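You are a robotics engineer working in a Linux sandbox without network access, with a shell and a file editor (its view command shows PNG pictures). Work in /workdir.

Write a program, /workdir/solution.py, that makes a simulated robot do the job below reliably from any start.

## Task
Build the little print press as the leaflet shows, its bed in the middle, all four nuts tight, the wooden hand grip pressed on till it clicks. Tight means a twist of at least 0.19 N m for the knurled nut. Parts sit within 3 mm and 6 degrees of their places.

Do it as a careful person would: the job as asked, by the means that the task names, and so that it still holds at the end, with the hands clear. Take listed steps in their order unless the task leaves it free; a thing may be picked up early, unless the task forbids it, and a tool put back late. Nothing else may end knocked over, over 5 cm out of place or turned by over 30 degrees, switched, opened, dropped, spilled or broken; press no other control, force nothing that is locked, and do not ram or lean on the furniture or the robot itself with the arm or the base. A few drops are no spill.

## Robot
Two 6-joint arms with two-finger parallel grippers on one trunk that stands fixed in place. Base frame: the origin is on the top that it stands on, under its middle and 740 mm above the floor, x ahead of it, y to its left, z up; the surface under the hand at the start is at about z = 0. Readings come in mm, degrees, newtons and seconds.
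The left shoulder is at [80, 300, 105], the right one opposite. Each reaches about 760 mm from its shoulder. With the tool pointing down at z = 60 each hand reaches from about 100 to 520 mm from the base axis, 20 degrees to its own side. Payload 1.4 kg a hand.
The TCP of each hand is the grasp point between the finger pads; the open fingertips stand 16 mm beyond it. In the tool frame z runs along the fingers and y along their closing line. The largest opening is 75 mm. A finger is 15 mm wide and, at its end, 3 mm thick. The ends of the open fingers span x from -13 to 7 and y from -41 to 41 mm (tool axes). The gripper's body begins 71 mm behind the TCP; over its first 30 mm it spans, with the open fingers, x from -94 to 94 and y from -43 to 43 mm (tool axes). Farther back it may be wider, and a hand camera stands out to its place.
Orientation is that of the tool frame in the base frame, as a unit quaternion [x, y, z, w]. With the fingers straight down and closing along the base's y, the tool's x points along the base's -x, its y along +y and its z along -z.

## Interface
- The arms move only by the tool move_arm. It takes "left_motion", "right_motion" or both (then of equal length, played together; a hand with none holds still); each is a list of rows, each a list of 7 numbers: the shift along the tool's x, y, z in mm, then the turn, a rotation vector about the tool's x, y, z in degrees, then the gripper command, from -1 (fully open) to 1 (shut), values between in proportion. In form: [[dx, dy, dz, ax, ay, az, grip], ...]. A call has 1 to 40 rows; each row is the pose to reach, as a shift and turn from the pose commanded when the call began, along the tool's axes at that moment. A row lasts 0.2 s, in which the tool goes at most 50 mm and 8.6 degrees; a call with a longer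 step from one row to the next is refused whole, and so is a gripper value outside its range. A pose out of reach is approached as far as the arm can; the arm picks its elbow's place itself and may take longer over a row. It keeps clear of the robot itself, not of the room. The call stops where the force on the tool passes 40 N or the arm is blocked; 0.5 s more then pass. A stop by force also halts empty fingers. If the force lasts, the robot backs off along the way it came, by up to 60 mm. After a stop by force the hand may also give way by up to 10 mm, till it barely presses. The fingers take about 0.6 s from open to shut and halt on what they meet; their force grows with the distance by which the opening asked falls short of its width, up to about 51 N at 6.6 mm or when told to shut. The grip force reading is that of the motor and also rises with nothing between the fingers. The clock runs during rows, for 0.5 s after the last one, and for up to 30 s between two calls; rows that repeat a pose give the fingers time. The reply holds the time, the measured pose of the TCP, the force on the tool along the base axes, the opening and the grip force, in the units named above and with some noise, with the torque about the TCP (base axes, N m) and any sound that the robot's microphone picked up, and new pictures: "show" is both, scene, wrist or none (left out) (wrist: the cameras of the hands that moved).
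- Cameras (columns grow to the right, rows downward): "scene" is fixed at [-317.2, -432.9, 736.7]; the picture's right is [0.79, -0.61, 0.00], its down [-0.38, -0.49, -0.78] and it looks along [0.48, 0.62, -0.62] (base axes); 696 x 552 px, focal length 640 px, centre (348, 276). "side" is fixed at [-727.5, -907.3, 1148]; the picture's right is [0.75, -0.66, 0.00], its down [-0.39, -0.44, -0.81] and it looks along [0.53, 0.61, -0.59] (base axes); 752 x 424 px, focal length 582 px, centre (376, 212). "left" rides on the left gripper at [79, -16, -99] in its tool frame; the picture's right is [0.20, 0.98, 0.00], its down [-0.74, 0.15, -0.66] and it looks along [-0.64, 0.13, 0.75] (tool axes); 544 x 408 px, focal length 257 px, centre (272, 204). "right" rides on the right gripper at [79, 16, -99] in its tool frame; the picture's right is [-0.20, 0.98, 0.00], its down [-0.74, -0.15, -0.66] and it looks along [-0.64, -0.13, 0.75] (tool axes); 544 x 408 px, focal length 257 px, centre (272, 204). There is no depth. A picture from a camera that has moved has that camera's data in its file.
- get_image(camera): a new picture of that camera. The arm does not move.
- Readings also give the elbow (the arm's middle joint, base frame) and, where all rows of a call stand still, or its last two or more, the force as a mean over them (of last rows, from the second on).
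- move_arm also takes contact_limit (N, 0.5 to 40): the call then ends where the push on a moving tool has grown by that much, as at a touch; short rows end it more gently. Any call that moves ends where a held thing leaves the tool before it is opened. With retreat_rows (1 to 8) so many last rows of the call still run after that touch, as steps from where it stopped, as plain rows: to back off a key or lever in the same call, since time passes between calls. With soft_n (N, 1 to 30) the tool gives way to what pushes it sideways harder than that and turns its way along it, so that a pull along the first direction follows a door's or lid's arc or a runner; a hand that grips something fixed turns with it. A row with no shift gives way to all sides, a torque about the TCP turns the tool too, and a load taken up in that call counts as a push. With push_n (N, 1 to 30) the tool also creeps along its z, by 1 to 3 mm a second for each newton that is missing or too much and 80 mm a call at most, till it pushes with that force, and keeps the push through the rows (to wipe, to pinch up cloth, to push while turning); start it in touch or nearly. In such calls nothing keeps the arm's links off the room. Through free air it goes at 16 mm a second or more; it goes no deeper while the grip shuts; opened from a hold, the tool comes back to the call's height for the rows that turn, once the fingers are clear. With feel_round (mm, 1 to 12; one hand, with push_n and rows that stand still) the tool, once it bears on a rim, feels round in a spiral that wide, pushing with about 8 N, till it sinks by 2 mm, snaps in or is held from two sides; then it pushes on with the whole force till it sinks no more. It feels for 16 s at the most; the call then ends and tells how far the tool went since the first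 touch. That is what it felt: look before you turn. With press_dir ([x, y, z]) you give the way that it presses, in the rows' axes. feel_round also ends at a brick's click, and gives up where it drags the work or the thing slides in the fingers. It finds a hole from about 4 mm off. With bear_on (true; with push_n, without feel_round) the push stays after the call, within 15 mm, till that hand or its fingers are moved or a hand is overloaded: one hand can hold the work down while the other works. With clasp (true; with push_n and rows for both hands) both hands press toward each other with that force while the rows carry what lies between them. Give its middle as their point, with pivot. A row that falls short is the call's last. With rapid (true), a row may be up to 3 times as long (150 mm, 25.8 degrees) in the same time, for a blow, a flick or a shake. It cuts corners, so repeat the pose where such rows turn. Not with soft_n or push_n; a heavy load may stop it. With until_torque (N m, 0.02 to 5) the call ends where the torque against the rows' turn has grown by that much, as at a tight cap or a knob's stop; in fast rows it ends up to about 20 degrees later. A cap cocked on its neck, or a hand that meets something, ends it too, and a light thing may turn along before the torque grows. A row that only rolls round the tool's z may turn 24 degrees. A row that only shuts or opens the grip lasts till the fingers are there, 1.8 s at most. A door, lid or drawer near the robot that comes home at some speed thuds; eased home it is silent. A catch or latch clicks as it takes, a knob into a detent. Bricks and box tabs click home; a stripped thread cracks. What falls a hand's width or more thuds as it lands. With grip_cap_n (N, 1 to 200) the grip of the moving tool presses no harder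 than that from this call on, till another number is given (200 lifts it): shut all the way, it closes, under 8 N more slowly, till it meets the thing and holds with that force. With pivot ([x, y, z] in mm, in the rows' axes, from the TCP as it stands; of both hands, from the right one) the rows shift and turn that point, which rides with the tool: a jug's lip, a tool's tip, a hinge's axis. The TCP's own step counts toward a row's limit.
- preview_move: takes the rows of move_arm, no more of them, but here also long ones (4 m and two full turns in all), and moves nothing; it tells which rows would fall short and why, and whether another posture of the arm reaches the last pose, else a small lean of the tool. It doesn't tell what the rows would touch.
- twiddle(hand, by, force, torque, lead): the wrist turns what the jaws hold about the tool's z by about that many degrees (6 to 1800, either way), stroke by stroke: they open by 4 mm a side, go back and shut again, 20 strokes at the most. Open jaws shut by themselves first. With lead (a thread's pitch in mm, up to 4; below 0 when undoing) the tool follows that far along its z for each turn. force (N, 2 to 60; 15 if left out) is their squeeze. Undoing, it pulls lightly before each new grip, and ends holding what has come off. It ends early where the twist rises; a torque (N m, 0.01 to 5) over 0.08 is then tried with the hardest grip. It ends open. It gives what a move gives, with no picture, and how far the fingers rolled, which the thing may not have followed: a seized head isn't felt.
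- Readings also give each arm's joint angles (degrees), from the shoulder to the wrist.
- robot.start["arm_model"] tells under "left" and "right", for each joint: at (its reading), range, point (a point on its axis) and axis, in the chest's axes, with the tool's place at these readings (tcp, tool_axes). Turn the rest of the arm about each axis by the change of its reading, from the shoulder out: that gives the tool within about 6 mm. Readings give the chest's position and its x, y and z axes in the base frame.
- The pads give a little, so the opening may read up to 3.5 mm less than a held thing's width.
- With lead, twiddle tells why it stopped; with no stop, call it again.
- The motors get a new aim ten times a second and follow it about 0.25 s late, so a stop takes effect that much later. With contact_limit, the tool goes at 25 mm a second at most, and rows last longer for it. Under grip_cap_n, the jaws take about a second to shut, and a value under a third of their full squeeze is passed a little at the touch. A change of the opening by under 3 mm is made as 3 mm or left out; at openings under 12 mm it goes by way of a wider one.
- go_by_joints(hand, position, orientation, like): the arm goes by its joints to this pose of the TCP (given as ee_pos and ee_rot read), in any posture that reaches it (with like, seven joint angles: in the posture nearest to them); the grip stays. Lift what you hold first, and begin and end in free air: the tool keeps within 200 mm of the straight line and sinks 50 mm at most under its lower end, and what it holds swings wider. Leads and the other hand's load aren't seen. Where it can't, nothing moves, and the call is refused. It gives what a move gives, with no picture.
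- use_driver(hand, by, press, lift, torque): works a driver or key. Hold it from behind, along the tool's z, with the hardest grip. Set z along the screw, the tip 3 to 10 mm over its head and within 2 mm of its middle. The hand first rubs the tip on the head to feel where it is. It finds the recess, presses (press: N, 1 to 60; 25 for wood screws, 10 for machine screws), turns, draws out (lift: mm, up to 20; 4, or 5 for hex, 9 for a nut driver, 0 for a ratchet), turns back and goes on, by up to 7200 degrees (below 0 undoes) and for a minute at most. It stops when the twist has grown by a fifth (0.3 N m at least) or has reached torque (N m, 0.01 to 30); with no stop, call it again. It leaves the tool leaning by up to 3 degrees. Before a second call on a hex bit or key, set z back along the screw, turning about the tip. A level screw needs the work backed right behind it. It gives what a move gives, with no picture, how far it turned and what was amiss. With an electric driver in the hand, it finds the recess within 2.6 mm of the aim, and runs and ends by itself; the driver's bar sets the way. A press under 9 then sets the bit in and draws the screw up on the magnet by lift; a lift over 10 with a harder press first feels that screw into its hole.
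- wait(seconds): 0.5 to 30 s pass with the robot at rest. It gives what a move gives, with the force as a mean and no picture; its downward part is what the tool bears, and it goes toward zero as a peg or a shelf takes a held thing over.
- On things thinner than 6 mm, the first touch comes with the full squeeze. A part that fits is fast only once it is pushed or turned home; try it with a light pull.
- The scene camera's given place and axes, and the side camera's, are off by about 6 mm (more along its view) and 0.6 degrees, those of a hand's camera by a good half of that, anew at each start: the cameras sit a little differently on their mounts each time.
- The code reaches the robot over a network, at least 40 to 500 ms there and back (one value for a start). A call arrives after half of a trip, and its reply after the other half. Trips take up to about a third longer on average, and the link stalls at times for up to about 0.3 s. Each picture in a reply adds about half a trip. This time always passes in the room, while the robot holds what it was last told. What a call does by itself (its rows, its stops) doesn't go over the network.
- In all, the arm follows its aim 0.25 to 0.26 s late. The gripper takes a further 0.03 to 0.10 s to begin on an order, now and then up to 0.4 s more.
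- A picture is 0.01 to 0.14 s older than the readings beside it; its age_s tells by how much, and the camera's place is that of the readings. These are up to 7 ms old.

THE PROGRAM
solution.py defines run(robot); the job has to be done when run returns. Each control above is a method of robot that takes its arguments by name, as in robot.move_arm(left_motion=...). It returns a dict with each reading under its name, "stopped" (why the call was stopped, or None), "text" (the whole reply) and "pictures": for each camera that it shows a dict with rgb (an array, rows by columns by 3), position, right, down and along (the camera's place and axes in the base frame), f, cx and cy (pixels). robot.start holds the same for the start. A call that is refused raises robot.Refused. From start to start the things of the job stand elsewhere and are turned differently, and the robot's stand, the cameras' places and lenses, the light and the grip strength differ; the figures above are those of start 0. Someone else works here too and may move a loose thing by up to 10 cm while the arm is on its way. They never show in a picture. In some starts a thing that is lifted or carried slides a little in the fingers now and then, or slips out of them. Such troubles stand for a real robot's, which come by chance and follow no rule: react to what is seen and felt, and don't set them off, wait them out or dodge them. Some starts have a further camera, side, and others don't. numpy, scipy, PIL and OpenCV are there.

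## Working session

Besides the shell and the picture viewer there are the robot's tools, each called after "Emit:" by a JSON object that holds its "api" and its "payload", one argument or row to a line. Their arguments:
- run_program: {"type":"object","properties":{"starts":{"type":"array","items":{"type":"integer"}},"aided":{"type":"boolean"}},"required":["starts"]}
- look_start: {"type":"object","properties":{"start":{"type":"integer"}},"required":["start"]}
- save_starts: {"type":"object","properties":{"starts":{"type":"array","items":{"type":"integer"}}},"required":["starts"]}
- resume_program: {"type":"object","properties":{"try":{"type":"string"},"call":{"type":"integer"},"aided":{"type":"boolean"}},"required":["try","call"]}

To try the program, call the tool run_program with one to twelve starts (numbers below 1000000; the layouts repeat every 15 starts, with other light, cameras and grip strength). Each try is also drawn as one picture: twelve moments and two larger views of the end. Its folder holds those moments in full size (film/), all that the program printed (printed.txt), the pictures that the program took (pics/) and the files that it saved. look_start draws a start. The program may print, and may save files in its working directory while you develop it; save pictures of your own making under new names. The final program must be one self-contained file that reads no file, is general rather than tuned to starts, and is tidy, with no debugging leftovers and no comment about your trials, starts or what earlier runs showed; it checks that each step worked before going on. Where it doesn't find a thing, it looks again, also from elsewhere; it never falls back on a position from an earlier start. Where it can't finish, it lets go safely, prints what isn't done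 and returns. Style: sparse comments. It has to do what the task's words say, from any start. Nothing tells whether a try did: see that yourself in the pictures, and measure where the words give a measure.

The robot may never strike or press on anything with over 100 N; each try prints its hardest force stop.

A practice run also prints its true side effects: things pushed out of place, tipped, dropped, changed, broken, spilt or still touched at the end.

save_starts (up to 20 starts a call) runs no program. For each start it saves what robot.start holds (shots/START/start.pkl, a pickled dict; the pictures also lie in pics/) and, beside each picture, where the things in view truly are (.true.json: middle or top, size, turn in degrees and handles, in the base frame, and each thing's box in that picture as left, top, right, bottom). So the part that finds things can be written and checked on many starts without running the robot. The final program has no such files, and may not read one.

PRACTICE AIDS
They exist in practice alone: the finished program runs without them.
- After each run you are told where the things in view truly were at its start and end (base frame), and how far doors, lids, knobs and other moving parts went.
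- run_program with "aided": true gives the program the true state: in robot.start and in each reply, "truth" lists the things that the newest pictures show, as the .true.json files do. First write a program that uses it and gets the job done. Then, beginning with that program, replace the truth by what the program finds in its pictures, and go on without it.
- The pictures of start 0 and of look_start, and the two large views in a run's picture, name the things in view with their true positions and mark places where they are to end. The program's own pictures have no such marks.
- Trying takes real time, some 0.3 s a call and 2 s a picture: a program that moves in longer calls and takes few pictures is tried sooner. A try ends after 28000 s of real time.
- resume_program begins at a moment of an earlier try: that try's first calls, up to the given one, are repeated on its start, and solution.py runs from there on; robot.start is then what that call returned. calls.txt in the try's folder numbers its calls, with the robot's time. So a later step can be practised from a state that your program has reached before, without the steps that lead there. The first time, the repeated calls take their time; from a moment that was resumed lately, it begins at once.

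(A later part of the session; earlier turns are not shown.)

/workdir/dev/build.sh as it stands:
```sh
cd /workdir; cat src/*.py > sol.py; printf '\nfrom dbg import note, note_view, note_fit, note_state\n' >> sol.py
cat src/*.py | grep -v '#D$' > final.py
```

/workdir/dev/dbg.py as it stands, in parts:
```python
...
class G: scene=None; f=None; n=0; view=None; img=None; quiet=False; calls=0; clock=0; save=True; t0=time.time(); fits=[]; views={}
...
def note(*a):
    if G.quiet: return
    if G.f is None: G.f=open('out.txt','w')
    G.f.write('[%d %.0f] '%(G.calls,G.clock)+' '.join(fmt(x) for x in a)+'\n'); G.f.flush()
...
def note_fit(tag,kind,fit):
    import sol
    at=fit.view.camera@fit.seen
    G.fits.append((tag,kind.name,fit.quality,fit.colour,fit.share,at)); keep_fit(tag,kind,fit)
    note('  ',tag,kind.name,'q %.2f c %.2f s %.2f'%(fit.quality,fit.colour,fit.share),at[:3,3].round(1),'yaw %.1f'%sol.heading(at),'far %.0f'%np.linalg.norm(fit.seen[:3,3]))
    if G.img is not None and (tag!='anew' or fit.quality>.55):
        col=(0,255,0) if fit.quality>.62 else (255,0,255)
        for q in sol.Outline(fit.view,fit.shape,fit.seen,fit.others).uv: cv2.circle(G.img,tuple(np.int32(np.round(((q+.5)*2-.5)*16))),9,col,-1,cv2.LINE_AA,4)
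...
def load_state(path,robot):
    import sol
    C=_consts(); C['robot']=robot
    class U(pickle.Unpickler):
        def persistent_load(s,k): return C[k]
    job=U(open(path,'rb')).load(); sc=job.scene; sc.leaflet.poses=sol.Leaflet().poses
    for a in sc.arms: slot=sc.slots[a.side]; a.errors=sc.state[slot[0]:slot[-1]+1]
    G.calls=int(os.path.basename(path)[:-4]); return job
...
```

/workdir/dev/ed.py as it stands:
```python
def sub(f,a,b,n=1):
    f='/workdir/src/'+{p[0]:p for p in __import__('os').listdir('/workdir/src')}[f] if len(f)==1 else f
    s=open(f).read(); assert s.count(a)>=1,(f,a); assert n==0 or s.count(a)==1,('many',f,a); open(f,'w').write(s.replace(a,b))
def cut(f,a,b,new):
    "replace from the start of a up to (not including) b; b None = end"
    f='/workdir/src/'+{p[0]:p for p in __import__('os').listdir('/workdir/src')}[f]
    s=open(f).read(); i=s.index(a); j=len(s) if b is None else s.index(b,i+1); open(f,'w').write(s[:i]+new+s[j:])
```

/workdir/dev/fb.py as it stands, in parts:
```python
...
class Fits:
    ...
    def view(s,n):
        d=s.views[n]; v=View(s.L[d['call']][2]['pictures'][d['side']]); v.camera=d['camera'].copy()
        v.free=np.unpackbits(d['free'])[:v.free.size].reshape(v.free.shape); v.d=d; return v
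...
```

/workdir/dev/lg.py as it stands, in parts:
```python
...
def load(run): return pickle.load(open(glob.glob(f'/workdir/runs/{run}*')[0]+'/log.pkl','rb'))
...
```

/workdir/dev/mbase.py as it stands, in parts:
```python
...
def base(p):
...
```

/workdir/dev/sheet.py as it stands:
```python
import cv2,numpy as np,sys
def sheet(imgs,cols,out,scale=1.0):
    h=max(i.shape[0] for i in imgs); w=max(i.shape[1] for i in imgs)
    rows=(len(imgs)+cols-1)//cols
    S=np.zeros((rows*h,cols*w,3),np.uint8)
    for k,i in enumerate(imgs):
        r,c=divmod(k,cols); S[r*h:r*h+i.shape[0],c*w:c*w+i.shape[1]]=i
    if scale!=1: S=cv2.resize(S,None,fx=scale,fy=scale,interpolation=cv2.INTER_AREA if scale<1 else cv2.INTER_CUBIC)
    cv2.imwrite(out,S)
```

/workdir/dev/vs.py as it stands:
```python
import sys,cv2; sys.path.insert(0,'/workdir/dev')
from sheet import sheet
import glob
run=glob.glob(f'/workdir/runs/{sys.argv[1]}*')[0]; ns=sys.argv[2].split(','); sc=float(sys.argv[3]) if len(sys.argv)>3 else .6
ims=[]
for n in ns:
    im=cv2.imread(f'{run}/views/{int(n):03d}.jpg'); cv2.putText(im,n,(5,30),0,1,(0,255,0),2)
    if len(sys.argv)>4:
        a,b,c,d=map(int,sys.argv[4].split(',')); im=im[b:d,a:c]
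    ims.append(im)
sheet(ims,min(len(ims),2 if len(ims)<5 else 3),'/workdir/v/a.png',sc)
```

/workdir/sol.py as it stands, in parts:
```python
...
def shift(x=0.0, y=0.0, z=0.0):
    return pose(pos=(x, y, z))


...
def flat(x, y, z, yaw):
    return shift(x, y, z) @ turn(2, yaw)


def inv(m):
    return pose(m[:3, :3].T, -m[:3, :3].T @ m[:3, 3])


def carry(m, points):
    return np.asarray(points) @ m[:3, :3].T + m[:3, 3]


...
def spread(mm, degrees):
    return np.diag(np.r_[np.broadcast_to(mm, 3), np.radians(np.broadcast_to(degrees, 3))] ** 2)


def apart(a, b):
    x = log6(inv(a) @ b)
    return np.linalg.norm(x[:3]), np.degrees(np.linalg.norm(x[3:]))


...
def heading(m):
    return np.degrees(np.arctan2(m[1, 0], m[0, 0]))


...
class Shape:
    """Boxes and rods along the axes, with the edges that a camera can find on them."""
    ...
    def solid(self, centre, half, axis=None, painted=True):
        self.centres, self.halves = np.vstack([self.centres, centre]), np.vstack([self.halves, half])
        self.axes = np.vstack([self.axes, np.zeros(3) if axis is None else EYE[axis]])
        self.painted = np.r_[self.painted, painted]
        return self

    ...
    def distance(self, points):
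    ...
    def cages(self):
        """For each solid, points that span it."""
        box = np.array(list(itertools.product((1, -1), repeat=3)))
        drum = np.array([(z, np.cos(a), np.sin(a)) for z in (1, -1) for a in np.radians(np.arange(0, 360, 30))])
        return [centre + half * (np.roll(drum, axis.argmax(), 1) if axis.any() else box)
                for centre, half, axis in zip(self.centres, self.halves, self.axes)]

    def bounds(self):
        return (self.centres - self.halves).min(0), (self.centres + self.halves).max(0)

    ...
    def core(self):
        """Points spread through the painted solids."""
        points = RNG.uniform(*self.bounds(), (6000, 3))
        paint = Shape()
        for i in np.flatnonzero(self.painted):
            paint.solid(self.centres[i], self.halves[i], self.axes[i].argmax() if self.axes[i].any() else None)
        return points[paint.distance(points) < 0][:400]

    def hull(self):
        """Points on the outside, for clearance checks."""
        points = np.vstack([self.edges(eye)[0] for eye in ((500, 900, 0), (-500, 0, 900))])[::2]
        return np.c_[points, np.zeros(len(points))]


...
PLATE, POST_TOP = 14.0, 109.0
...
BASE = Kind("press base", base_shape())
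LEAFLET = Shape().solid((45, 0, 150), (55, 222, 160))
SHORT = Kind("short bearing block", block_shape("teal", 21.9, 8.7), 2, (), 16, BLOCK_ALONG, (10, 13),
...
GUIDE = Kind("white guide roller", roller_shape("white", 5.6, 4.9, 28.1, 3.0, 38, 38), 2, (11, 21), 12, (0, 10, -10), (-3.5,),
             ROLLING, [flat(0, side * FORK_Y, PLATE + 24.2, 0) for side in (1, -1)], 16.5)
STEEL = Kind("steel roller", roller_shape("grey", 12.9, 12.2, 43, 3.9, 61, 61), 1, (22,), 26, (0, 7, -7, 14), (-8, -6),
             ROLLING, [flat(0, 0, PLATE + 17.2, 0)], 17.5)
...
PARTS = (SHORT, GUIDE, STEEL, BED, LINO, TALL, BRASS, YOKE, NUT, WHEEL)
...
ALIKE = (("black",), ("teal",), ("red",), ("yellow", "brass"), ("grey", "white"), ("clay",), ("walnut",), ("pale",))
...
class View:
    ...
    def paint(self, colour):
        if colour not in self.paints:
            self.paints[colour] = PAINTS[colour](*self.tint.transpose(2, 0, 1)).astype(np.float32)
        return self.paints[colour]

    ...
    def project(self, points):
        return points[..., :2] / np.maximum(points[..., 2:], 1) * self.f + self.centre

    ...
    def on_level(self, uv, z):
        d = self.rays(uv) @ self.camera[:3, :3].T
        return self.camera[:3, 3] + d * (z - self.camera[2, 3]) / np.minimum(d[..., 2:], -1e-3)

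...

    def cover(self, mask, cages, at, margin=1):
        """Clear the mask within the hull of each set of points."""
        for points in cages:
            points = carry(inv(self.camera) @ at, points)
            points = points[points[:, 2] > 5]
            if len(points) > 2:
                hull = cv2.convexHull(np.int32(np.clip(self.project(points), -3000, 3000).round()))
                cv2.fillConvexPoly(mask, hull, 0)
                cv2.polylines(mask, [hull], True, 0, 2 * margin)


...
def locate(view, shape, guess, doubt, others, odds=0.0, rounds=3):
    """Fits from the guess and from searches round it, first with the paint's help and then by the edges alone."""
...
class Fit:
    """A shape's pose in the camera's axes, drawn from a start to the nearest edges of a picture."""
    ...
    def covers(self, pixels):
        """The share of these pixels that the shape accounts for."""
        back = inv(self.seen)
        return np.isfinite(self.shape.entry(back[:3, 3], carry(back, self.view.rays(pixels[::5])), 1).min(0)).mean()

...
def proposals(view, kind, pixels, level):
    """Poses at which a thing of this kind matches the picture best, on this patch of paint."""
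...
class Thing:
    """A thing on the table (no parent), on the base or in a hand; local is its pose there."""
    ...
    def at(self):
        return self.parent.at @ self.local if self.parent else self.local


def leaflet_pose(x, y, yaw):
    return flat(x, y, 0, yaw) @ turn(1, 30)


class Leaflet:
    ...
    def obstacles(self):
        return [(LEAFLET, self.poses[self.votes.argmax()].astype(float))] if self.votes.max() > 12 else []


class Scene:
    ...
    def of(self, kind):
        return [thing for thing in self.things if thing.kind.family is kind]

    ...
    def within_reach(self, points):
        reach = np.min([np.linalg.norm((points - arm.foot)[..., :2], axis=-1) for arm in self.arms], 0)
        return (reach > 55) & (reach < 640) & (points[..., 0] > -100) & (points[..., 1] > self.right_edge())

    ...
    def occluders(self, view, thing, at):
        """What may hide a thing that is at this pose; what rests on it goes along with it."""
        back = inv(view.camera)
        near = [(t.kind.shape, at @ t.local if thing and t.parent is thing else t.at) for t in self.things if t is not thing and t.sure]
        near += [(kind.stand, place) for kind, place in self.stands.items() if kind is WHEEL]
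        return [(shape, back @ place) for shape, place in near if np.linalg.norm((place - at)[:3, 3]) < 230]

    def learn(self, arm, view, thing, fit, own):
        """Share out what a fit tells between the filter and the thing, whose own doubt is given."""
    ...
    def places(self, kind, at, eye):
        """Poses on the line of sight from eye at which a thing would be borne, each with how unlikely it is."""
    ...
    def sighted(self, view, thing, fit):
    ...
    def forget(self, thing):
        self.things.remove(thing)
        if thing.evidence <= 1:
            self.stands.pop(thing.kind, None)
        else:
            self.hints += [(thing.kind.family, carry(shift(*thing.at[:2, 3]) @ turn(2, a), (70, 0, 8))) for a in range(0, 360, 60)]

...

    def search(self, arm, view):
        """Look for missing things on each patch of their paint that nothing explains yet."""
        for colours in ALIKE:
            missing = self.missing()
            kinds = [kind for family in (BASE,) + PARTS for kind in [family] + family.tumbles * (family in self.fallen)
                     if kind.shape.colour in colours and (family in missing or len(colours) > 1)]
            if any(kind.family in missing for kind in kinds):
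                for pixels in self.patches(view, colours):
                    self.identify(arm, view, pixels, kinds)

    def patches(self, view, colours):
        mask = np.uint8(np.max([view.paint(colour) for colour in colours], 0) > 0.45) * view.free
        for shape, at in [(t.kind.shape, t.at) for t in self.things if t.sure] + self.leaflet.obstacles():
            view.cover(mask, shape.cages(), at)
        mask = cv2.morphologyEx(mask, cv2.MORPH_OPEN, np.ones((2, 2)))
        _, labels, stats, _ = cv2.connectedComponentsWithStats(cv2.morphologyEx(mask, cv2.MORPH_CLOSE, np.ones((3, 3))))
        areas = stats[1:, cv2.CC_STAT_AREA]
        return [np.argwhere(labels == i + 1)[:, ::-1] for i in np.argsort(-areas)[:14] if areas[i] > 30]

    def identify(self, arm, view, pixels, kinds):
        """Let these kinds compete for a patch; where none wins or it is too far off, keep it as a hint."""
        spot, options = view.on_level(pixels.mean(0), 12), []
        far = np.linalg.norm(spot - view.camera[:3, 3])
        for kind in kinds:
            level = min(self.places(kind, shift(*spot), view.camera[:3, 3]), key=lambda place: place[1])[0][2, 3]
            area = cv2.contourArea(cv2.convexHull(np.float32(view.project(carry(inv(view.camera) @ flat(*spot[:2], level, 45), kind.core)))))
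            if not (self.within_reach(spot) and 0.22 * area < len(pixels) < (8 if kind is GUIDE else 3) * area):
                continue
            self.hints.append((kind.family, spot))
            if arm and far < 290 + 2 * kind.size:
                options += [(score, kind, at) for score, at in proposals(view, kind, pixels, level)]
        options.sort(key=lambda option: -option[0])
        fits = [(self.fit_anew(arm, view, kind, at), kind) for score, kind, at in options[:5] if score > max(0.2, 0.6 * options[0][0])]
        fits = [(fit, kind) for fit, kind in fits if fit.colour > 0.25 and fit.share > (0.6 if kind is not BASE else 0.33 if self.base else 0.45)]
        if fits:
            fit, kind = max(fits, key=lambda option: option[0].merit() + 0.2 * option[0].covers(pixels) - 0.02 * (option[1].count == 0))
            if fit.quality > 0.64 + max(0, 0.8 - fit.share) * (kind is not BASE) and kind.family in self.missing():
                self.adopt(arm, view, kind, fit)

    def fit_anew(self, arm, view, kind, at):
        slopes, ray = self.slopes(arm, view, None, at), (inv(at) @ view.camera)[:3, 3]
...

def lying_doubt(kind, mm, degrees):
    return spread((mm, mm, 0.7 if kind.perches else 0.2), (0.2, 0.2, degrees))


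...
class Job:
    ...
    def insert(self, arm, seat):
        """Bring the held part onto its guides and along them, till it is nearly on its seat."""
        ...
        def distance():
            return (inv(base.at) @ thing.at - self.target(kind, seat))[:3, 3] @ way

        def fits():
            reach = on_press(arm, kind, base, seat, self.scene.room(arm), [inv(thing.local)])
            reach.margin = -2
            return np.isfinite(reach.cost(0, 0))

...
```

```bash
cd /workdir; for d in runs/02[5-9]* runs/03[0-4]*; do n=$(grep -c "left the tool" $d/out.txt); m=$(grep -cE "TROUBLE.*(slipped|slid)" $d/out.txt); [ $n$m != 00 ] && echo $d $n $m $(grep -E "TROUBLE.*(slipped|slid)" $d/out.txt | cut -c1-70); done; ls -d runs/02[5-9]* runs/03[0-4]* | wc -l; grep DROP runs/035*/out.txt | sed 's/runs.035_start//; s/out.txt://' | cut -c1-90
```

```text
runs/025_start47 0 1 [247 445] TROUBLE the lino block has slid in the fingers
runs/025_start48 0 1 [440 651] TROUBLE the lino block has slid in the fingers
runs/026_start45 0 1 [482 879] TROUBLE the yoke has slid in the fingers
runs/026_start49 1 2 [91 232] TROUBLE the short bearing block has slipped [112 277] TROUBLE the short bearing block has slid in the fingers
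runs/029_start49 1 2 [164 271] TROUBLE the white guide roller has slid in the fingers [499 749] TROUBLE the yoke has slipped
runs/030_start60 0 1 [474 759] TROUBLE the yoke has slid in the fingers
runs/030_start61 1 1 [301 505] TROUBLE the lino block has slipped
runs/030_start62 1 0
runs/030_start63 1 0
runs/033_start73 0 1 [495 796] TROUBLE the yoke has slid in the fingers
runs/034_start80 1 1 [797 1374] TROUBLE the nut has slipped
33
100/[336 511] DROP tall bearing block [301.8, -152.8, 177.9]
100/[588 964] DROP tall bearing block [156.4, -97.8, 111.8]
100/[754 1291] DROP brass roller [343.7, -217.8, 203.5]
91/[117 210] DROP short bearing block [230.5, -35.3, 150.2]
91/[174 282] DROP short bearing block [246.4, -23.5, 169.7]
91/[322 534] DROP white guide roller [297.1, -131.0, 120.8]
91/[444 719] DROP steel roller [200.2, -69.0, 162.1]
92/[112 192] DROP short bearing block [138.3, 115.1, 117.9]
92/[138 233] DROP short bearing block [265.4, -44.6, 159.8]
92/[670 1160] DROP white guide roller [399.4, -111.8, 111.2]
92/[756 1304] DROP steel roller [343.3, -13.6, 182.8]
96/[381 526] DROP tall bearing block [243.3, 120.9, 140.5]
96/[404 555] DROP tall bearing block [231.6, 314.4, 66.1]
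96/[505 701] DROP brass roller [194.9, 17.4, 178.4]
96/[603 858] DROP yoke [210.7, 448.6, 106.1]
97/[171 291] DROP white guide roller [325.9, -279.6, 64.3]
97/[421 654] DROP tall bearing block [231.3, -51.5, 200.1]
97/[511 833] DROP tall bearing block [228.2, -62.4, 171.9]
97/[898 1624] DROP brass roller [279.5, -207.5, 112.5]
97/[961 1722] DROP yoke [185.2, -19.0, 168.0]
99/[140 214] DROP short bearing block [219.1, 55.7, 142.6]
99/[489 680] DROP brass roller [310.6, -150.8, 115.7]
99/[642 895] DROP nut [247.4, -5.7, 176.9]grep: runs/028_start49/out.txt: No such file or directory
grep: runs/028_start49/out.txt: No such file or directory
bash: [: !=: unary operator expected
grep: runs/028_start50/out.txt: No such file or directory
grep: runs/028_start50/out.txt: No such file or directory
bash: [: !=: unary operator expected
```

```bash
cd /workdir; for s in 91 92 97 99 100 96; do echo == $s; n=$(grep -n "DROP" runs/035_start$s/out.txt | tail -1 | cut -d: -f1); tail -n +$n runs/035_start$s/out.txt | grep -E "view|found" | head -4 | cut -c1-120; done
```

```text
== 91
[451 728] view 72 left tcp [190.52  -3.4  163.59] gap 74.80 q [-44.  16.   1.  77. -39. -43.]
[455 735] view 73 left tcp [291.97 186.13 162.86] gap 74.80 q [ -8. -15.  23.  72. -12. -91.]
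[459 741] view 74 left tcp [ 253.67 -122.81  164.52] gap 74.80 q [-62.  24. -20.  67.   6. -99.]
[463 749] view 75 left tcp [333.37 468.34 153.82] gap 74.80 q [13.  5. 10. 61. 35. 16.]
== 92
[763 1312] view 117 right tcp [237.37 -60.35 158.46] gap 75.00 q [ 79.  -8.  25.  58. -32. -83.]
[769 1325] view 118 left tcp [188.83   0.29 163.84] gap 75.00 q [-43.  17.   1.  78. -40. -40.]
[775 1337] view 119 right tcp [ 256.8  -424.69  166.94] gap 75.00 q [-30. -21.  22.  71. -17.  78.]
[781 1347] view 120 left tcp [ 260.62 -145.97  160.18] gap 75.00 q [ -58.   17.   -2.   43.   -8. -105.]
== 97
[968 1733] view 153 left tcp [220.59 357.47  93.03] gap 74.90 q [ 27. -26.  41.  70. -23.  79.]
[968 1733] found yoke [222.36 351.57  -0.  ] 129.03 
[972 1737] view 154 left tcp [217.58 357.85  90.52] gap 74.90 q [ 27. -26.  42.  70. -23.  79.]
[977 1742] view 155 left tcp [227.46 345.65  53.86] gap 29.40 q [ 23. -25.  49.  59. -23.  75.]
== 99
[649 904] view 107 right tcp [ 140.   -436.45   90.39] gap 75.00 q [-52. -26.  41.  67.   5. -50.]
[649 904] found nut [ 151.93 -442.17    0.01] -0.01 
[653 907] view 108 right tcp [ 141.12 -440.43   91.91] gap 75.00 q [-53. -25.  41.  67.   5. -50.]
[658 911] view 109 right tcp [ 148.64 -443.69   45.61] gap 39.00 q [-52. -22.  50.  55.   5. -50.]
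== 100
[761 1297] view 120 right tcp [ 379.08 -221.02  164.53] gap 75.00 q [ 19.   9.  -4.  82.   0. -88.]
[766 1311] view 121 right tcp [ 392.05 -172.28  157.95] gap 75.00 q [-3. 10.  9. 69. 35. 88.]
[772 1326] view 122 left tcp [225.6  -64.94 155.37] gap 74.80 q [-87.  14.   2.  53.  29.  97.]
[778 1339] view 123 right tcp [ 352.86 -320.72  164.71] gap 75.00 q [-17.   7.  -0.  81.   8.  42.]
== 96
[610 865] view 107 left tcp [190.37 416.33 158.59] gap 74.80 q [ 60. -39.  35.  77.  -4. -92.]
[610 865] found yoke [161.93 478.9    0.01] 118.88 
[614 870] view 108 left tcp [162.04 477.53  93.37] gap 74.80 q [ 61. -17.  35.  65.  11. -57.]
[614 870] found yoke [160.86 479.83   0.02] 118.87 
```

```bash
cd /workdir; python - <<'E'
import sys,cv2,re; sys.path.insert(0,'dev')
from sheet import sheet
import glob
ims=[]
for s,ns in ((91,(72,74)),(92,(117,118)),(100,(120,121))):
    for n in ns:
        im=cv2.imread(f'runs/035_start{s}/views/{n:03d}.jpg'); cv2.putText(im,f'{s}:{n}',(5,30),0,1,(0,255,0),2); ims.append(im)
sheet(ims,3,'v/a.png',.5)
E
for d in runs/026_start49 runs/029_start49 runs/030_start61 runs/030_start62 runs/030_start63 runs/034_start80; do echo $d; grep -B6 "left the tool" $d/out.txt | grep -E "GRIP|left the|view|peck|down|S " | cut -c1-130 | tail -3; done
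```

```text
runs/026_start49
[89 227] GRIP short bearing block gap 15.10 off [-0.53  0.17  0.32]
[91 232]   stop left stopped in row 11 (left hand): the held thing left the tool; the commanded pose is now the measured one [1.4 
runs/029_start49
[489 735] view 75 left tcp [452.94 436.12  88.09] gap 74.60 q [ 16.  31. -18.  75.  20. -81.]
[496 743] GRIP yoke gap 15.10 off [-0.54 -0.09  0.11]
[499 749]   stop left stopped in row 13 (left hand): the held thing left the tool; the commanded pose is now the measured one [ 1.
runs/030_start61
[295 496] view 48 left tcp [312.97 152.92  85.03] gap 74.90 q [-31. -12.  36.  36.   3.  -6.]
[300 503] GRIP lino block gap 34.70 off [ 0.99 -0.99  0.32]
[301 505]   stop left stopped in row 6 (left hand): the held thing left the tool; the commanded pose is now the measured one [ 0.3
runs/030_start62
[81 151] view 15 right tcp [362.44 -51.64 140.32] gap 15.30 q [ 41.  24. -20.  73.  -8.  31.]
[85 156]   stop right stopped in row 5 (right hand): the held thing left the tool; the commanded pose is now the measured one [-0.
runs/030_start63
[954 1686] S 25.10 [-0.2 -1.2  0.6] [-0.11  0.01  0.08]
[956 1692]   stop right stopped in row 8 (right hand): the held thing left the tool; the commanded pose is now the measured one [0
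runs/034_start80
[790 1360] view 126 right tcp [ 171.92 -345.51   45.34] gap 39.10 q [-25. -30.  54.  61.  -6.  30.]
[794 1366] GRIP nut gap 24.50 off [-0.13  1.17 -0.  ]
[797 1374]   stop right stopped in row 24 (right hand): the held thing left the tool; the commanded pose is now the measured one [
```

View /workdir/v/a.png

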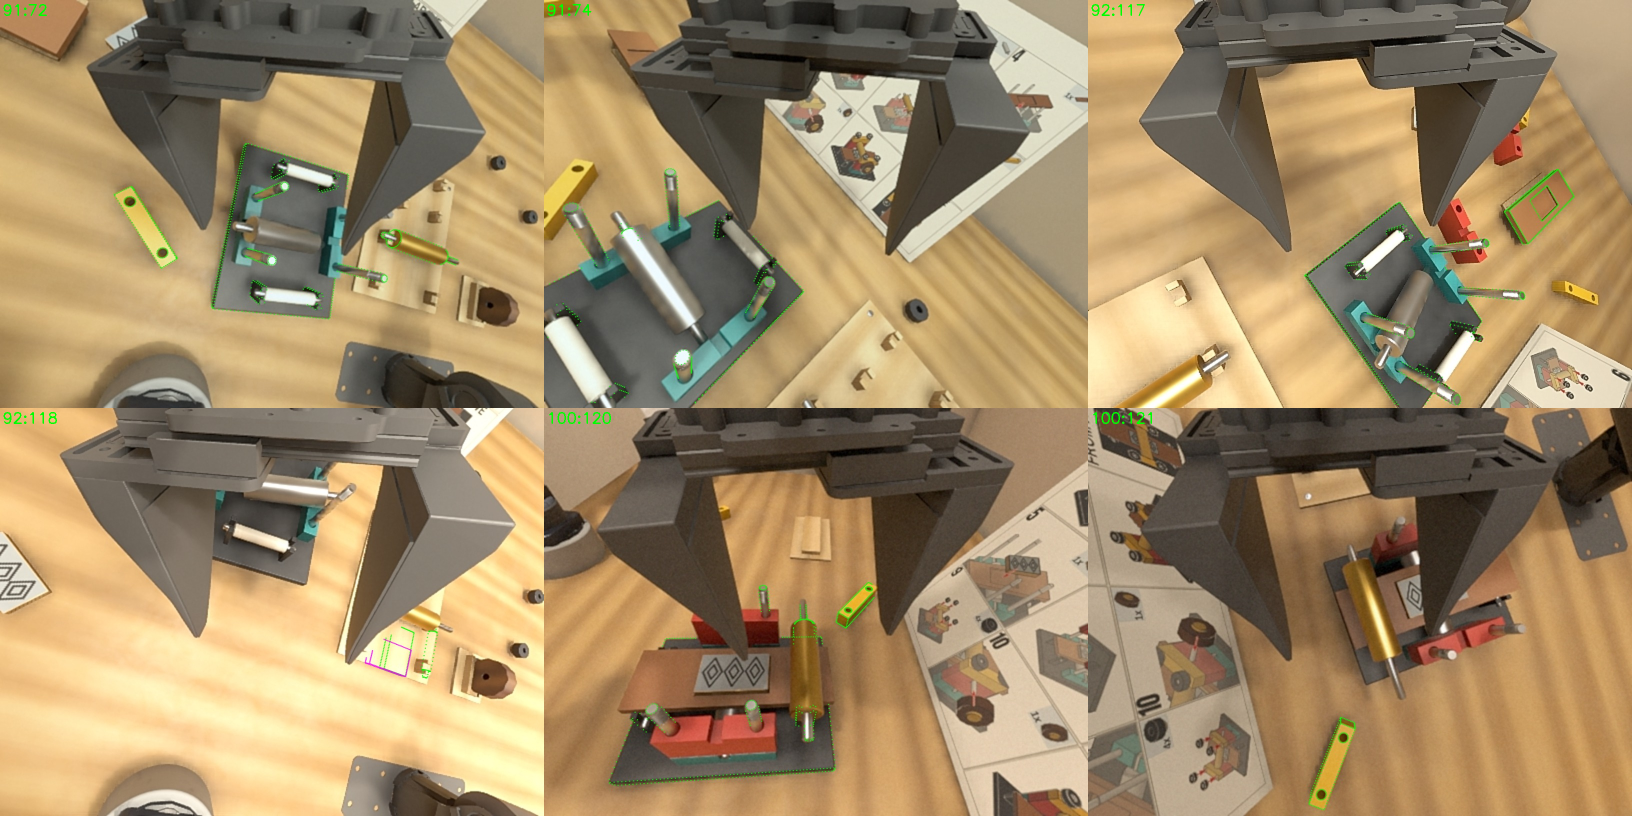

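```bash
cd /workdir; grep -E "found nut|PLAN nut|TROUBLE|measure nut q 0\.[0-4]" runs/035_start96/out.txt | cut -c1-150 | head -24; grep -E "anew nut.*\[ *5[0-9][0-9]\.[0-9]* +-1[0-9][0-9]" runs/035_start96/out.txt | head; cat > /tmp/t4.py <<'E'
import sys,pickle,glob; sys.path[:0]=['/workdir','/workdir/dev']
import dbg; from sol import *
dbg.G.quiet=True
run=sys.argv[1]; p=np.array(eval(sys.argv[2]),float)
st=sorted(glob.glob(f'/workdir/runs/{run}/states/*.pkl'),key=lambda s:int(s.split('/')[-1][:-4]))[-1]
job=dbg.load_state(st,None); shape,at=job.scene.leaflet.obstacles()[0]; print(at[:3,3],heading(at), shape.distance(carry(inv(at),[p])))
V,_=pickle.load(open(f'/workdir/runs/{run}/fits.pkl','rb'))
for n,v in V.items():
    c=carry(inv(v['camera']),p); uv=c[:2]/c[2]*257+(272,204)
    if c[2]>0 and np.linalg.norm(c)<330 and 0<uv[0]<544 and 0<uv[1]<408 and np.unpackbits(v['free']).reshape(408,544)[int(uv[1]),int(uv[0])]: print(n,v['call'],np.linalg.norm(c).round(),end=' | ')
E
python /tmp/t4.py 035_start96 "(520,-119,8)"
```

```text
[11 17] found nut [ 483.49 -251.72   -0.  ] -0.06 
[11 17] found nut [446.18 -88.29   0.  ] -0.19 
[31 57] found nut [ 310.74 -334.69    0.  ] -0.01 
[31 57] found nut [ 382.84 -444.79    0.  ] 0.00 
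[381 526] TROUBLE the tall bearing block has slipped
[404 555] TROUBLE the tall bearing block has slipped
[505 701] TROUBLE the brass roller has slipped
[516 715]    measure nut q 0.07 c 0.00 s 1.00 [442.  -89.6   0. ] yaw -0.3 far 291
[524 758]    measure nut q 0.09 c 0.00 s 1.00 [432.8 -86.3   0.1] yaw -0.1 far 161
[603 858] TROUBLE the yoke has slipped
[645 907] PLAN nut right cost 0.03 from [ 490.   -250.17   -0.01] to [153.4  -11.59  95.75] grip [-1.39  0.   23.89] 8.00 True 0 0
[757 1076] PLAN nut right cost 0.03 from [ 307.71 -334.31   -0.  ] to [203.67 -32.57  94.59] grip [-1.39  0.   23.89] 8.00 True 0 0
[853 1233] PLAN nut right cost 0.11 from [ 382.84 -444.79    0.  ] to [190.24  84.89  95.26] grip [-2.59  0.   24.4 ] 15.00 True 0 0
[1003 1505] TROUBLE no nut found
[1061 1592] TROUBLE no nut found
[1114 1673] TROUBLE no nut found
[1175 1774] TROUBLE no nut found
[1229 1854] TROUBLE no nut found
[1287 1940] TROUBLE no nut found
[1347 2038] TROUBLE no nut found
[1407 2137] TROUBLE no nut found
[1467 2237] TROUBLE no nut found
[1523 2323] TROUBLE no nut found
[1583 2420] TROUBLE no nut found
[520.  30.   0.] 0.0 [-6.]
22 107 296.0 | 37 190 313.0 | 43 223 307.0 | 61 338 287.0 | 62 343 250.0 | 91 516 299.0 | 92 520 162.0 | 93 524 165.0 | 94 529 150.0 | 115 651 241.0 | 116 656 209.0 | 172 1055 303.0 | 181 1096 303.0 | 194 1161 302.0 | 255 1457 301.0 | 315 1750 298.0 | 
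```

```bash
cd /workdir; python dev/vs.py 035_start96 91,92,93,115 0.5; awk -F'[][ ]' '$2>=500 && $2<=535' runs/035_start96/out.txt | grep -v learn | cut -c1-170 | head -40
```

```text
[501 694] GRIP brass roller gap 25.20 off [-0.82 -0.56 -0.34]
[505 701] DROP brass roller [194.9, 17.4, 178.4]
[505 701]   stop right test drop [-0.3  1.3  0. ] []
[505 701] no way right False [65.41 10.02 -8.29 70.93  1.11 -2.79] [66.52 14.57 -8.74 69.79  0.92 -1.51]
[505 701] TROUBLE the brass roller has slipped
[512 710] view 90 right tcp [352.7   19.09 199.43] gap 74.80 q [ 39.  20. -24.  74.   9.  95.]
[512 710]    anew brass roller q 0.57 c 0.87 s 1.00 [499.2 -50.2   3.3] yaw -97.2 far 374
[512 710]    anew brass roller q 0.56 c 0.91 s 1.00 [495.6 -47.5   9.2] yaw 83.9 far 367
[512 710]    anew yoke q 0.45 c 0.85 s 1.00 [492.1 -44.6   4.6] yaw 81.8 far 368
[516 715] view 91 right tcp [ 390.94 -170.13  158.51] gap 74.80 q [-1.  9.  9. 66. 38. 97.]
[516 715]    measure nut q 0.07 c 0.00 s 1.00 [442.  -89.6   0. ] yaw -0.3 far 291
[516 715]    anew brass roller q 0.85 c 0.63 s 0.77 [498.1 -51.2  11.1] yaw -96.7 far 306
[516 715]    anew brass roller q 0.87 c 0.64 s 0.66 [496.2 -52.6  16.4] yaw 83.3 far 300
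[516 715] found brass roller [496.46 -51.56  12.98] 83.58 
[516 715] axle sides [np.float64(5.698028982896498), np.float64(7.602111791166516)]
[516 715] PLAN brass roller right cost 3.97 from [496.46 -51.56  12.98] to [199.02  25.79  70.86] grip [-16.59   0.    11.4 ] 15.00 True 2 0
[520 740] view 92 right tcp [477.76 -79.32  70.64] gap 74.80 q [ 30.  31. -12.  49.   6. -49.]
[520 740]    anew brass roller q 0.75 c 0.81 s 1.00 [495.9 -48.9   9.5] yaw -95.9 far 186
[520 740]    anew brass roller q 0.70 c 0.81 s 1.00 [495.2 -50.3  11.1] yaw 83.8 far 184
[520 740] found brass roller [496.04 -50.3   12.66] -96.01 
[520 740] axle sides [np.float64(5.698028982896377), np.float64(7.614918693816339)]
[520 740] PLAN brass roller right cost 3.94 from [496.04 -50.3   12.66] to [199.03  25.77  70.9 ] grip [15.39  0.   10.89] 8.00 True 2 0
[524 758] view 93 right tcp [480.64 -69.67  70.85] gap 74.80 q [ 33.  37. -21.  56.  -0. -47.]
[524 758]    measure brass roller q 0.67 c 0.86 s 1.00 [496.2 -49.6  11.4] yaw -96.1 far 180
[524 758]    measure nut q 0.09 c 0.00 s 1.00 [432.8 -86.3   0.1] yaw -0.1 far 161
[529 763] view 94 right tcp [481.83 -70.15  52.16] gap 32.80 q [ 33.  38. -20.  53.  -0. -47.]
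[529 763]    measure brass roller q 0.78 c 0.82 s 1.00 [496.8 -51.2  12.4] yaw -96.3 far 165
[533 768] GRIP brass roller gap 25.20 off [-0.68  0.42  0.78]
```

View /workdir/v/a.png

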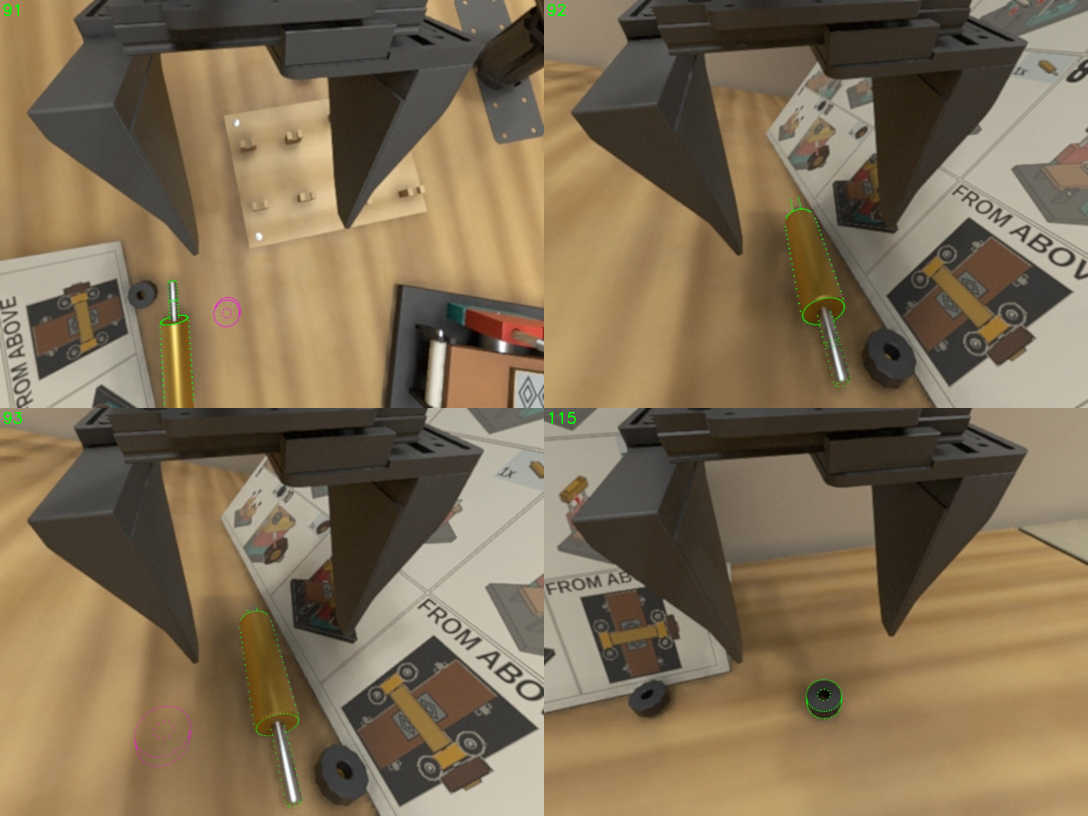

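```bash
cd /workdir; cat dev/replay.py | head -40; cp -r src src_035; python - <<'E'
import sys; sys.path.insert(0,'/workdir/dev')
from ed import *
sub('b','LEAFLET = Shape().solid((45, 0, 150), (55, 222, 160))','LEAFLET = Shape().solid((45, 0, 177), (55, 222, 133)).solid((55, 0, 17), (45, 222, 27))')
sub('c','''    def cover(self, mask, cages, at, margin=1):
        """Clear the mask within the hull of each set of points."""''','''    def cover(self, mask, cages, at, margin=1, value=0):
        """Fill the mask within the hull of each set of points."""''')
sub('c','''                cv2.fillConvexPoly(mask, hull, 0)
                cv2.polylines(mask, [hull], True, 0, 2 * margin)''','''                cv2.fillConvexPoly(mask, hull, value)
                cv2.polylines(mask, [hull], True, value, 2 * margin)''')
sub('f','''        return self.parent.at @ self.local if self.parent else self.local
''','''        return self.parent.at @ self.local if self.parent else self.local

    @property
    def guided(self):
        return bool(self.parent) and self.seat is not None
''')
cut('f','    def search(self, arm, view):','def lying_doubt','''    def search(self, arm, view):
        """Look for missing things on each patch of their paint that nothing explains yet."""
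        for colours in ALIKE:
            missing = self.missing()
            kinds = [kind for family in (BASE,) + PARTS for kind in [family] + family.tumbles * (family in self.fallen)
                     if kind.shape.colour in colours and (family in missing or len(colours) > 1)]
            wanted = {kind.family for kind in kinds if kind.family in missing}
            for pixels in self.patches(view, colours, bool(wanted & self.fallen - {BASE})) if wanted else ():
                self.identify(arm, view, pixels, kinds)

    def patches(self, view, colours, on_press):
        """Patches of these paints beside the known things, and if asked also those on the press."""
        free, plain = np.ones_like(view.free), view.paint("black") < 0.5
        for thing in sorted((t for t in self.things if t.sure), key=lambda t: t.at[2, 3]):
            bare = on_press and self.base in (thing, thing.parent) and thing.kind.shape.colour not in colours
            view.cover(free, thing.kind.shape.cages(), thing.at, value=bare * (2 if thing is self.base else 1))
        for shape, at in self.leaflet.obstacles():
            view.cover(free, shape.cages(), at)
        mask = np.uint8((np.max([view.paint(colour) for colour in colours], 0) > 0.45) & ((free == 1) | (free == 2) & plain))
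        mask = cv2.morphologyEx(mask * view.free, cv2.MORPH_OPEN, np.ones((2, 2)))
        _, labels, stats, _ = cv2.connectedComponentsWithStats(cv2.morphologyEx(mask, cv2.MORPH_CLOSE, np.ones((3, 3))))
        areas = stats[1:, cv2.CC_STAT_AREA]
        return [np.argwhere(labels == i + 1)[:, ::-1] for i in np.argsort(-areas)[:14] if areas[i] > 30]

    def ledges(self, kind, view, pixel):
        """The heights at which a fallen part that shows there could be lying on the press."""
        if kind.family not in self.fallen or kind is BASE or not (self.base and self.base.sure):
            return []
        top = max([PLATE + 22] + [t.at[2, 3] + t.kind.shape.bounds()[1][2] for t in self.things if t.done])
        return [z for z in np.arange(PLATE, top + 6, 12) + kind.rise
                if np.all(np.abs(carry(inv(self.base.at), view.on_level(pixel, z + kind.core[:, 2].mean()))[:2]) < (90, 110))]

    def identify(self, arm, view, pixels, kinds):
        """Let these kinds compete for a patch; where none wins or it is too far off, keep it as a hint."""
        middle, eye, options = pixels.mean(0), view.camera[:3, 3], []
        for kind in kinds:
            level = min(self.places(kind, shift(*view.on_level(middle, 12)), eye), key=lambda place: place[1])[0][2, 3]
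            for z, askew in [(level, False)] + [(z, True) for z in self.ledges(kind, view, middle)]:
                spot = view.on_level(middle, z + 10 if askew else 12)
                area = cv2.contourArea(cv2.convexHull(np.float32(view.project(carry(inv(view.camera) @ flat(*spot[:2], z, 45), kind.core)))))
                if self.within_reach(spot) and 0.22 * area < len(pixels) < (8 if kind is GUIDE else 3) * area:
                    self.hints.append((kind.family, spot * (1, 1, 0.2 if askew else 1)))
                    if arm and np.linalg.norm(spot - eye) < (200 if askew else 290) + 2 * kind.size:
                        options += [(score, kind, at, askew) for score, at in proposals(view, kind, pixels, z)]
        options.sort(key=lambda option: -option[0])
        finds = []
        for score, kind, at, askew in options[:8 if any(option[3] for option in options) else 5]:
            if score > max(0.2, 0.6 * options[0][0]):
                fit = self.fit_anew(arm, view, kind, at, askew)
                painted = fit.colour > 0.25 or askew and kind is STEEL
                if painted and fit.share > (0.6 if kind is not BASE else 0.33 if self.base else 0.45):
                    merit = fit.merit() + 0.2 * fit.covers(pixels) - 0.02 * (kind.count == 0) - 0.04 * askew
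                    finds.append((merit, fit, kind, askew))
        if finds:
            _, fit, kind, askew = max(finds, key=lambda find: find[0])
            if fit.quality > 0.64 + max(0, 0.8 - fit.share) * (kind is not BASE) and kind.family in self.missing():
                self.adopt(arm, view, kind, fit, askew)

    def fit_anew(self, arm, view, kind, at, askew):
        slopes, ray = self.slopes(arm, view, None, at), (inv(at) @ view.camera)[:3, 3]
        doubt = spread(1.5 + kind.size / 35, (1 if kind.rolls else 12, 12, 6) if askew else (1, 1, 5))
        errors = slopes @ self.doubt @ slopes.T
        doubt[3:, 3:] += errors[3:, 3:]
        doubt[:3, :3] += np.outer(ray, ray) * ((errors[2, 2] + (50 if askew else 16 * bool(kind.perches))) / ray[2] ** 2 + 0.01 ** 2)
        others = self.occluders(view, self.base if kind is BASE else None, at)
        fit = max(locate(view, kind.shape, inv(view.camera) @ at, doubt, others, rounds=2 if askew else 1), key=Fit.merit)
        note_fit("anew" + "*" * askew, kind, fit)  #D
        return fit

    def lodged(self, kind, seen, eye):
        """The pose close to this on the line of sight at which a part rests on the press, if there is one."""
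        press, points = [t for t in self.things if t.done or t is self.base], np.vstack([kind.hull[:, :3], kind.core])
        for step in np.arange(-0.07, 0.08, 0.01):
            at = shift(*(seen[:3, 3] - eye) * step) @ seen
            gap = min(t.kind.shape.distance(carry(inv(t.at) @ at, points)).min() for t in press)
            if gap < 0:
                return at if gap > -4 else None
        return None

    def adopt(self, arm, view, kind, fit, askew):
        """Take a new find for a thing that had gone astray, or else for one not seen before."""
        seen, eye = view.camera @ fit.seen, view.camera[:3, 3]
        if askew:
            at = self.lodged(kind, seen, eye)
            if at is None:
                return
            thing, own = Thing(kind, inv(self.base.at) @ at, self.base), spread(1.5, 3)
        else:
            at, _ = min(self.places(kind, seen, eye), key=lambda place: apart(place[0], seen)[0] + 100 * place[1])
            thing, own = Thing(kind, flat(*at[:3, 3], heading(at))), lying_doubt(kind, 30, 20) + spread((0, 0, 4 * (kind is GUIDE)), 0)
        # From afar, what lies right beside its like is the same one seen again.
        blurred = np.linalg.norm(fit.seen[:3, 3]) / 30
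        clash = [t for t in self.things if t.kind.shape.distance(carry(inv(t.at) @ thing.at, kind.core)).min()
                 < blurred * (t.kind.family is kind.family and not t.done) - 4]
        if any(t.sure and not (kind is BASE and t.parent) for t in clash):
            return
        old = self.base
        if kind is BASE:
            self.base = thing
            self.doubt[-6:], self.doubt[:, -6:] = 0, 0
            self.doubt[-6:, -6:], own = own, np.zeros((6, 6))
        if not self.learn(arm, view, thing, fit, own):
            self.base = old
        elif kind is BASE and old:
            self.base, old.sure = old, True
            old.local = min((thing.local @ m for m, _ in BASE.turns), key=lambda m: apart(m, old.local)[1])
            self.doubt[-6:], self.doubt[:, -6:] = 0, 0
            self.doubt[-6:, -6:] = lying_doubt(BASE, 3, 2)
            self.sighted(view, old, fit)
        else:
            for ghost in clash:
                if not ghost.sure and ghost is not self.base:
                    self.forget(ghost)
            kin = self.of(kind.family)
            if len(kin) == kind.family.count:
                self.forget(min((t for t in kin if not t.sure or t.evidence <= 0.8), key=lambda t: (t.sure, apart(t.at, thing.at)[0])))
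            self.things.append(thing)
            self.sighted(view, thing, fit)
            thing.nearest = np.linalg.norm(fit.seen[:3, 3])
            note("found", kind.name, thing.at[:3, 3], heading(thing.at), "tumbled" * (kind.count == 0), thing.at[2, :3] if askew else "")  #D


''')
E
sh dev/build.sh
```

```text
# replay a run offline with the present sol.py (must be the same code): rewrites fits.pkl
import sys,os,pickle,glob; sys.path[:0]=['/workdir','/workdir/dev']
import dbg,sol
run=glob.glob(f'/workdir/runs/{sys.argv[1]}*')[0]; L=pickle.load(open(run+'/log.pkl','rb'))
class R:
    start=L[0][2]; i=0
    class Refused(Exception): pass
    def __getattr__(s,name):
        def call(**k):
            s.i+=1; assert L[s.i][0]==name,(s.i,name,L[s.i][0]); return L[s.i][2]
        return call
os.makedirs('/tmp/rp'+sys.argv[1],exist_ok=True); os.chdir('/tmp/rp'+sys.argv[1]); dbg.G.save=False
spy=dbg.Spy(R())
try: sol.run(spy)
finally: len(sys.argv)>2 and pickle.dump((dbg.G.views,dbg.G.kept),open(run+'/fits.pkl','wb')); print(dbg.G.calls)
```

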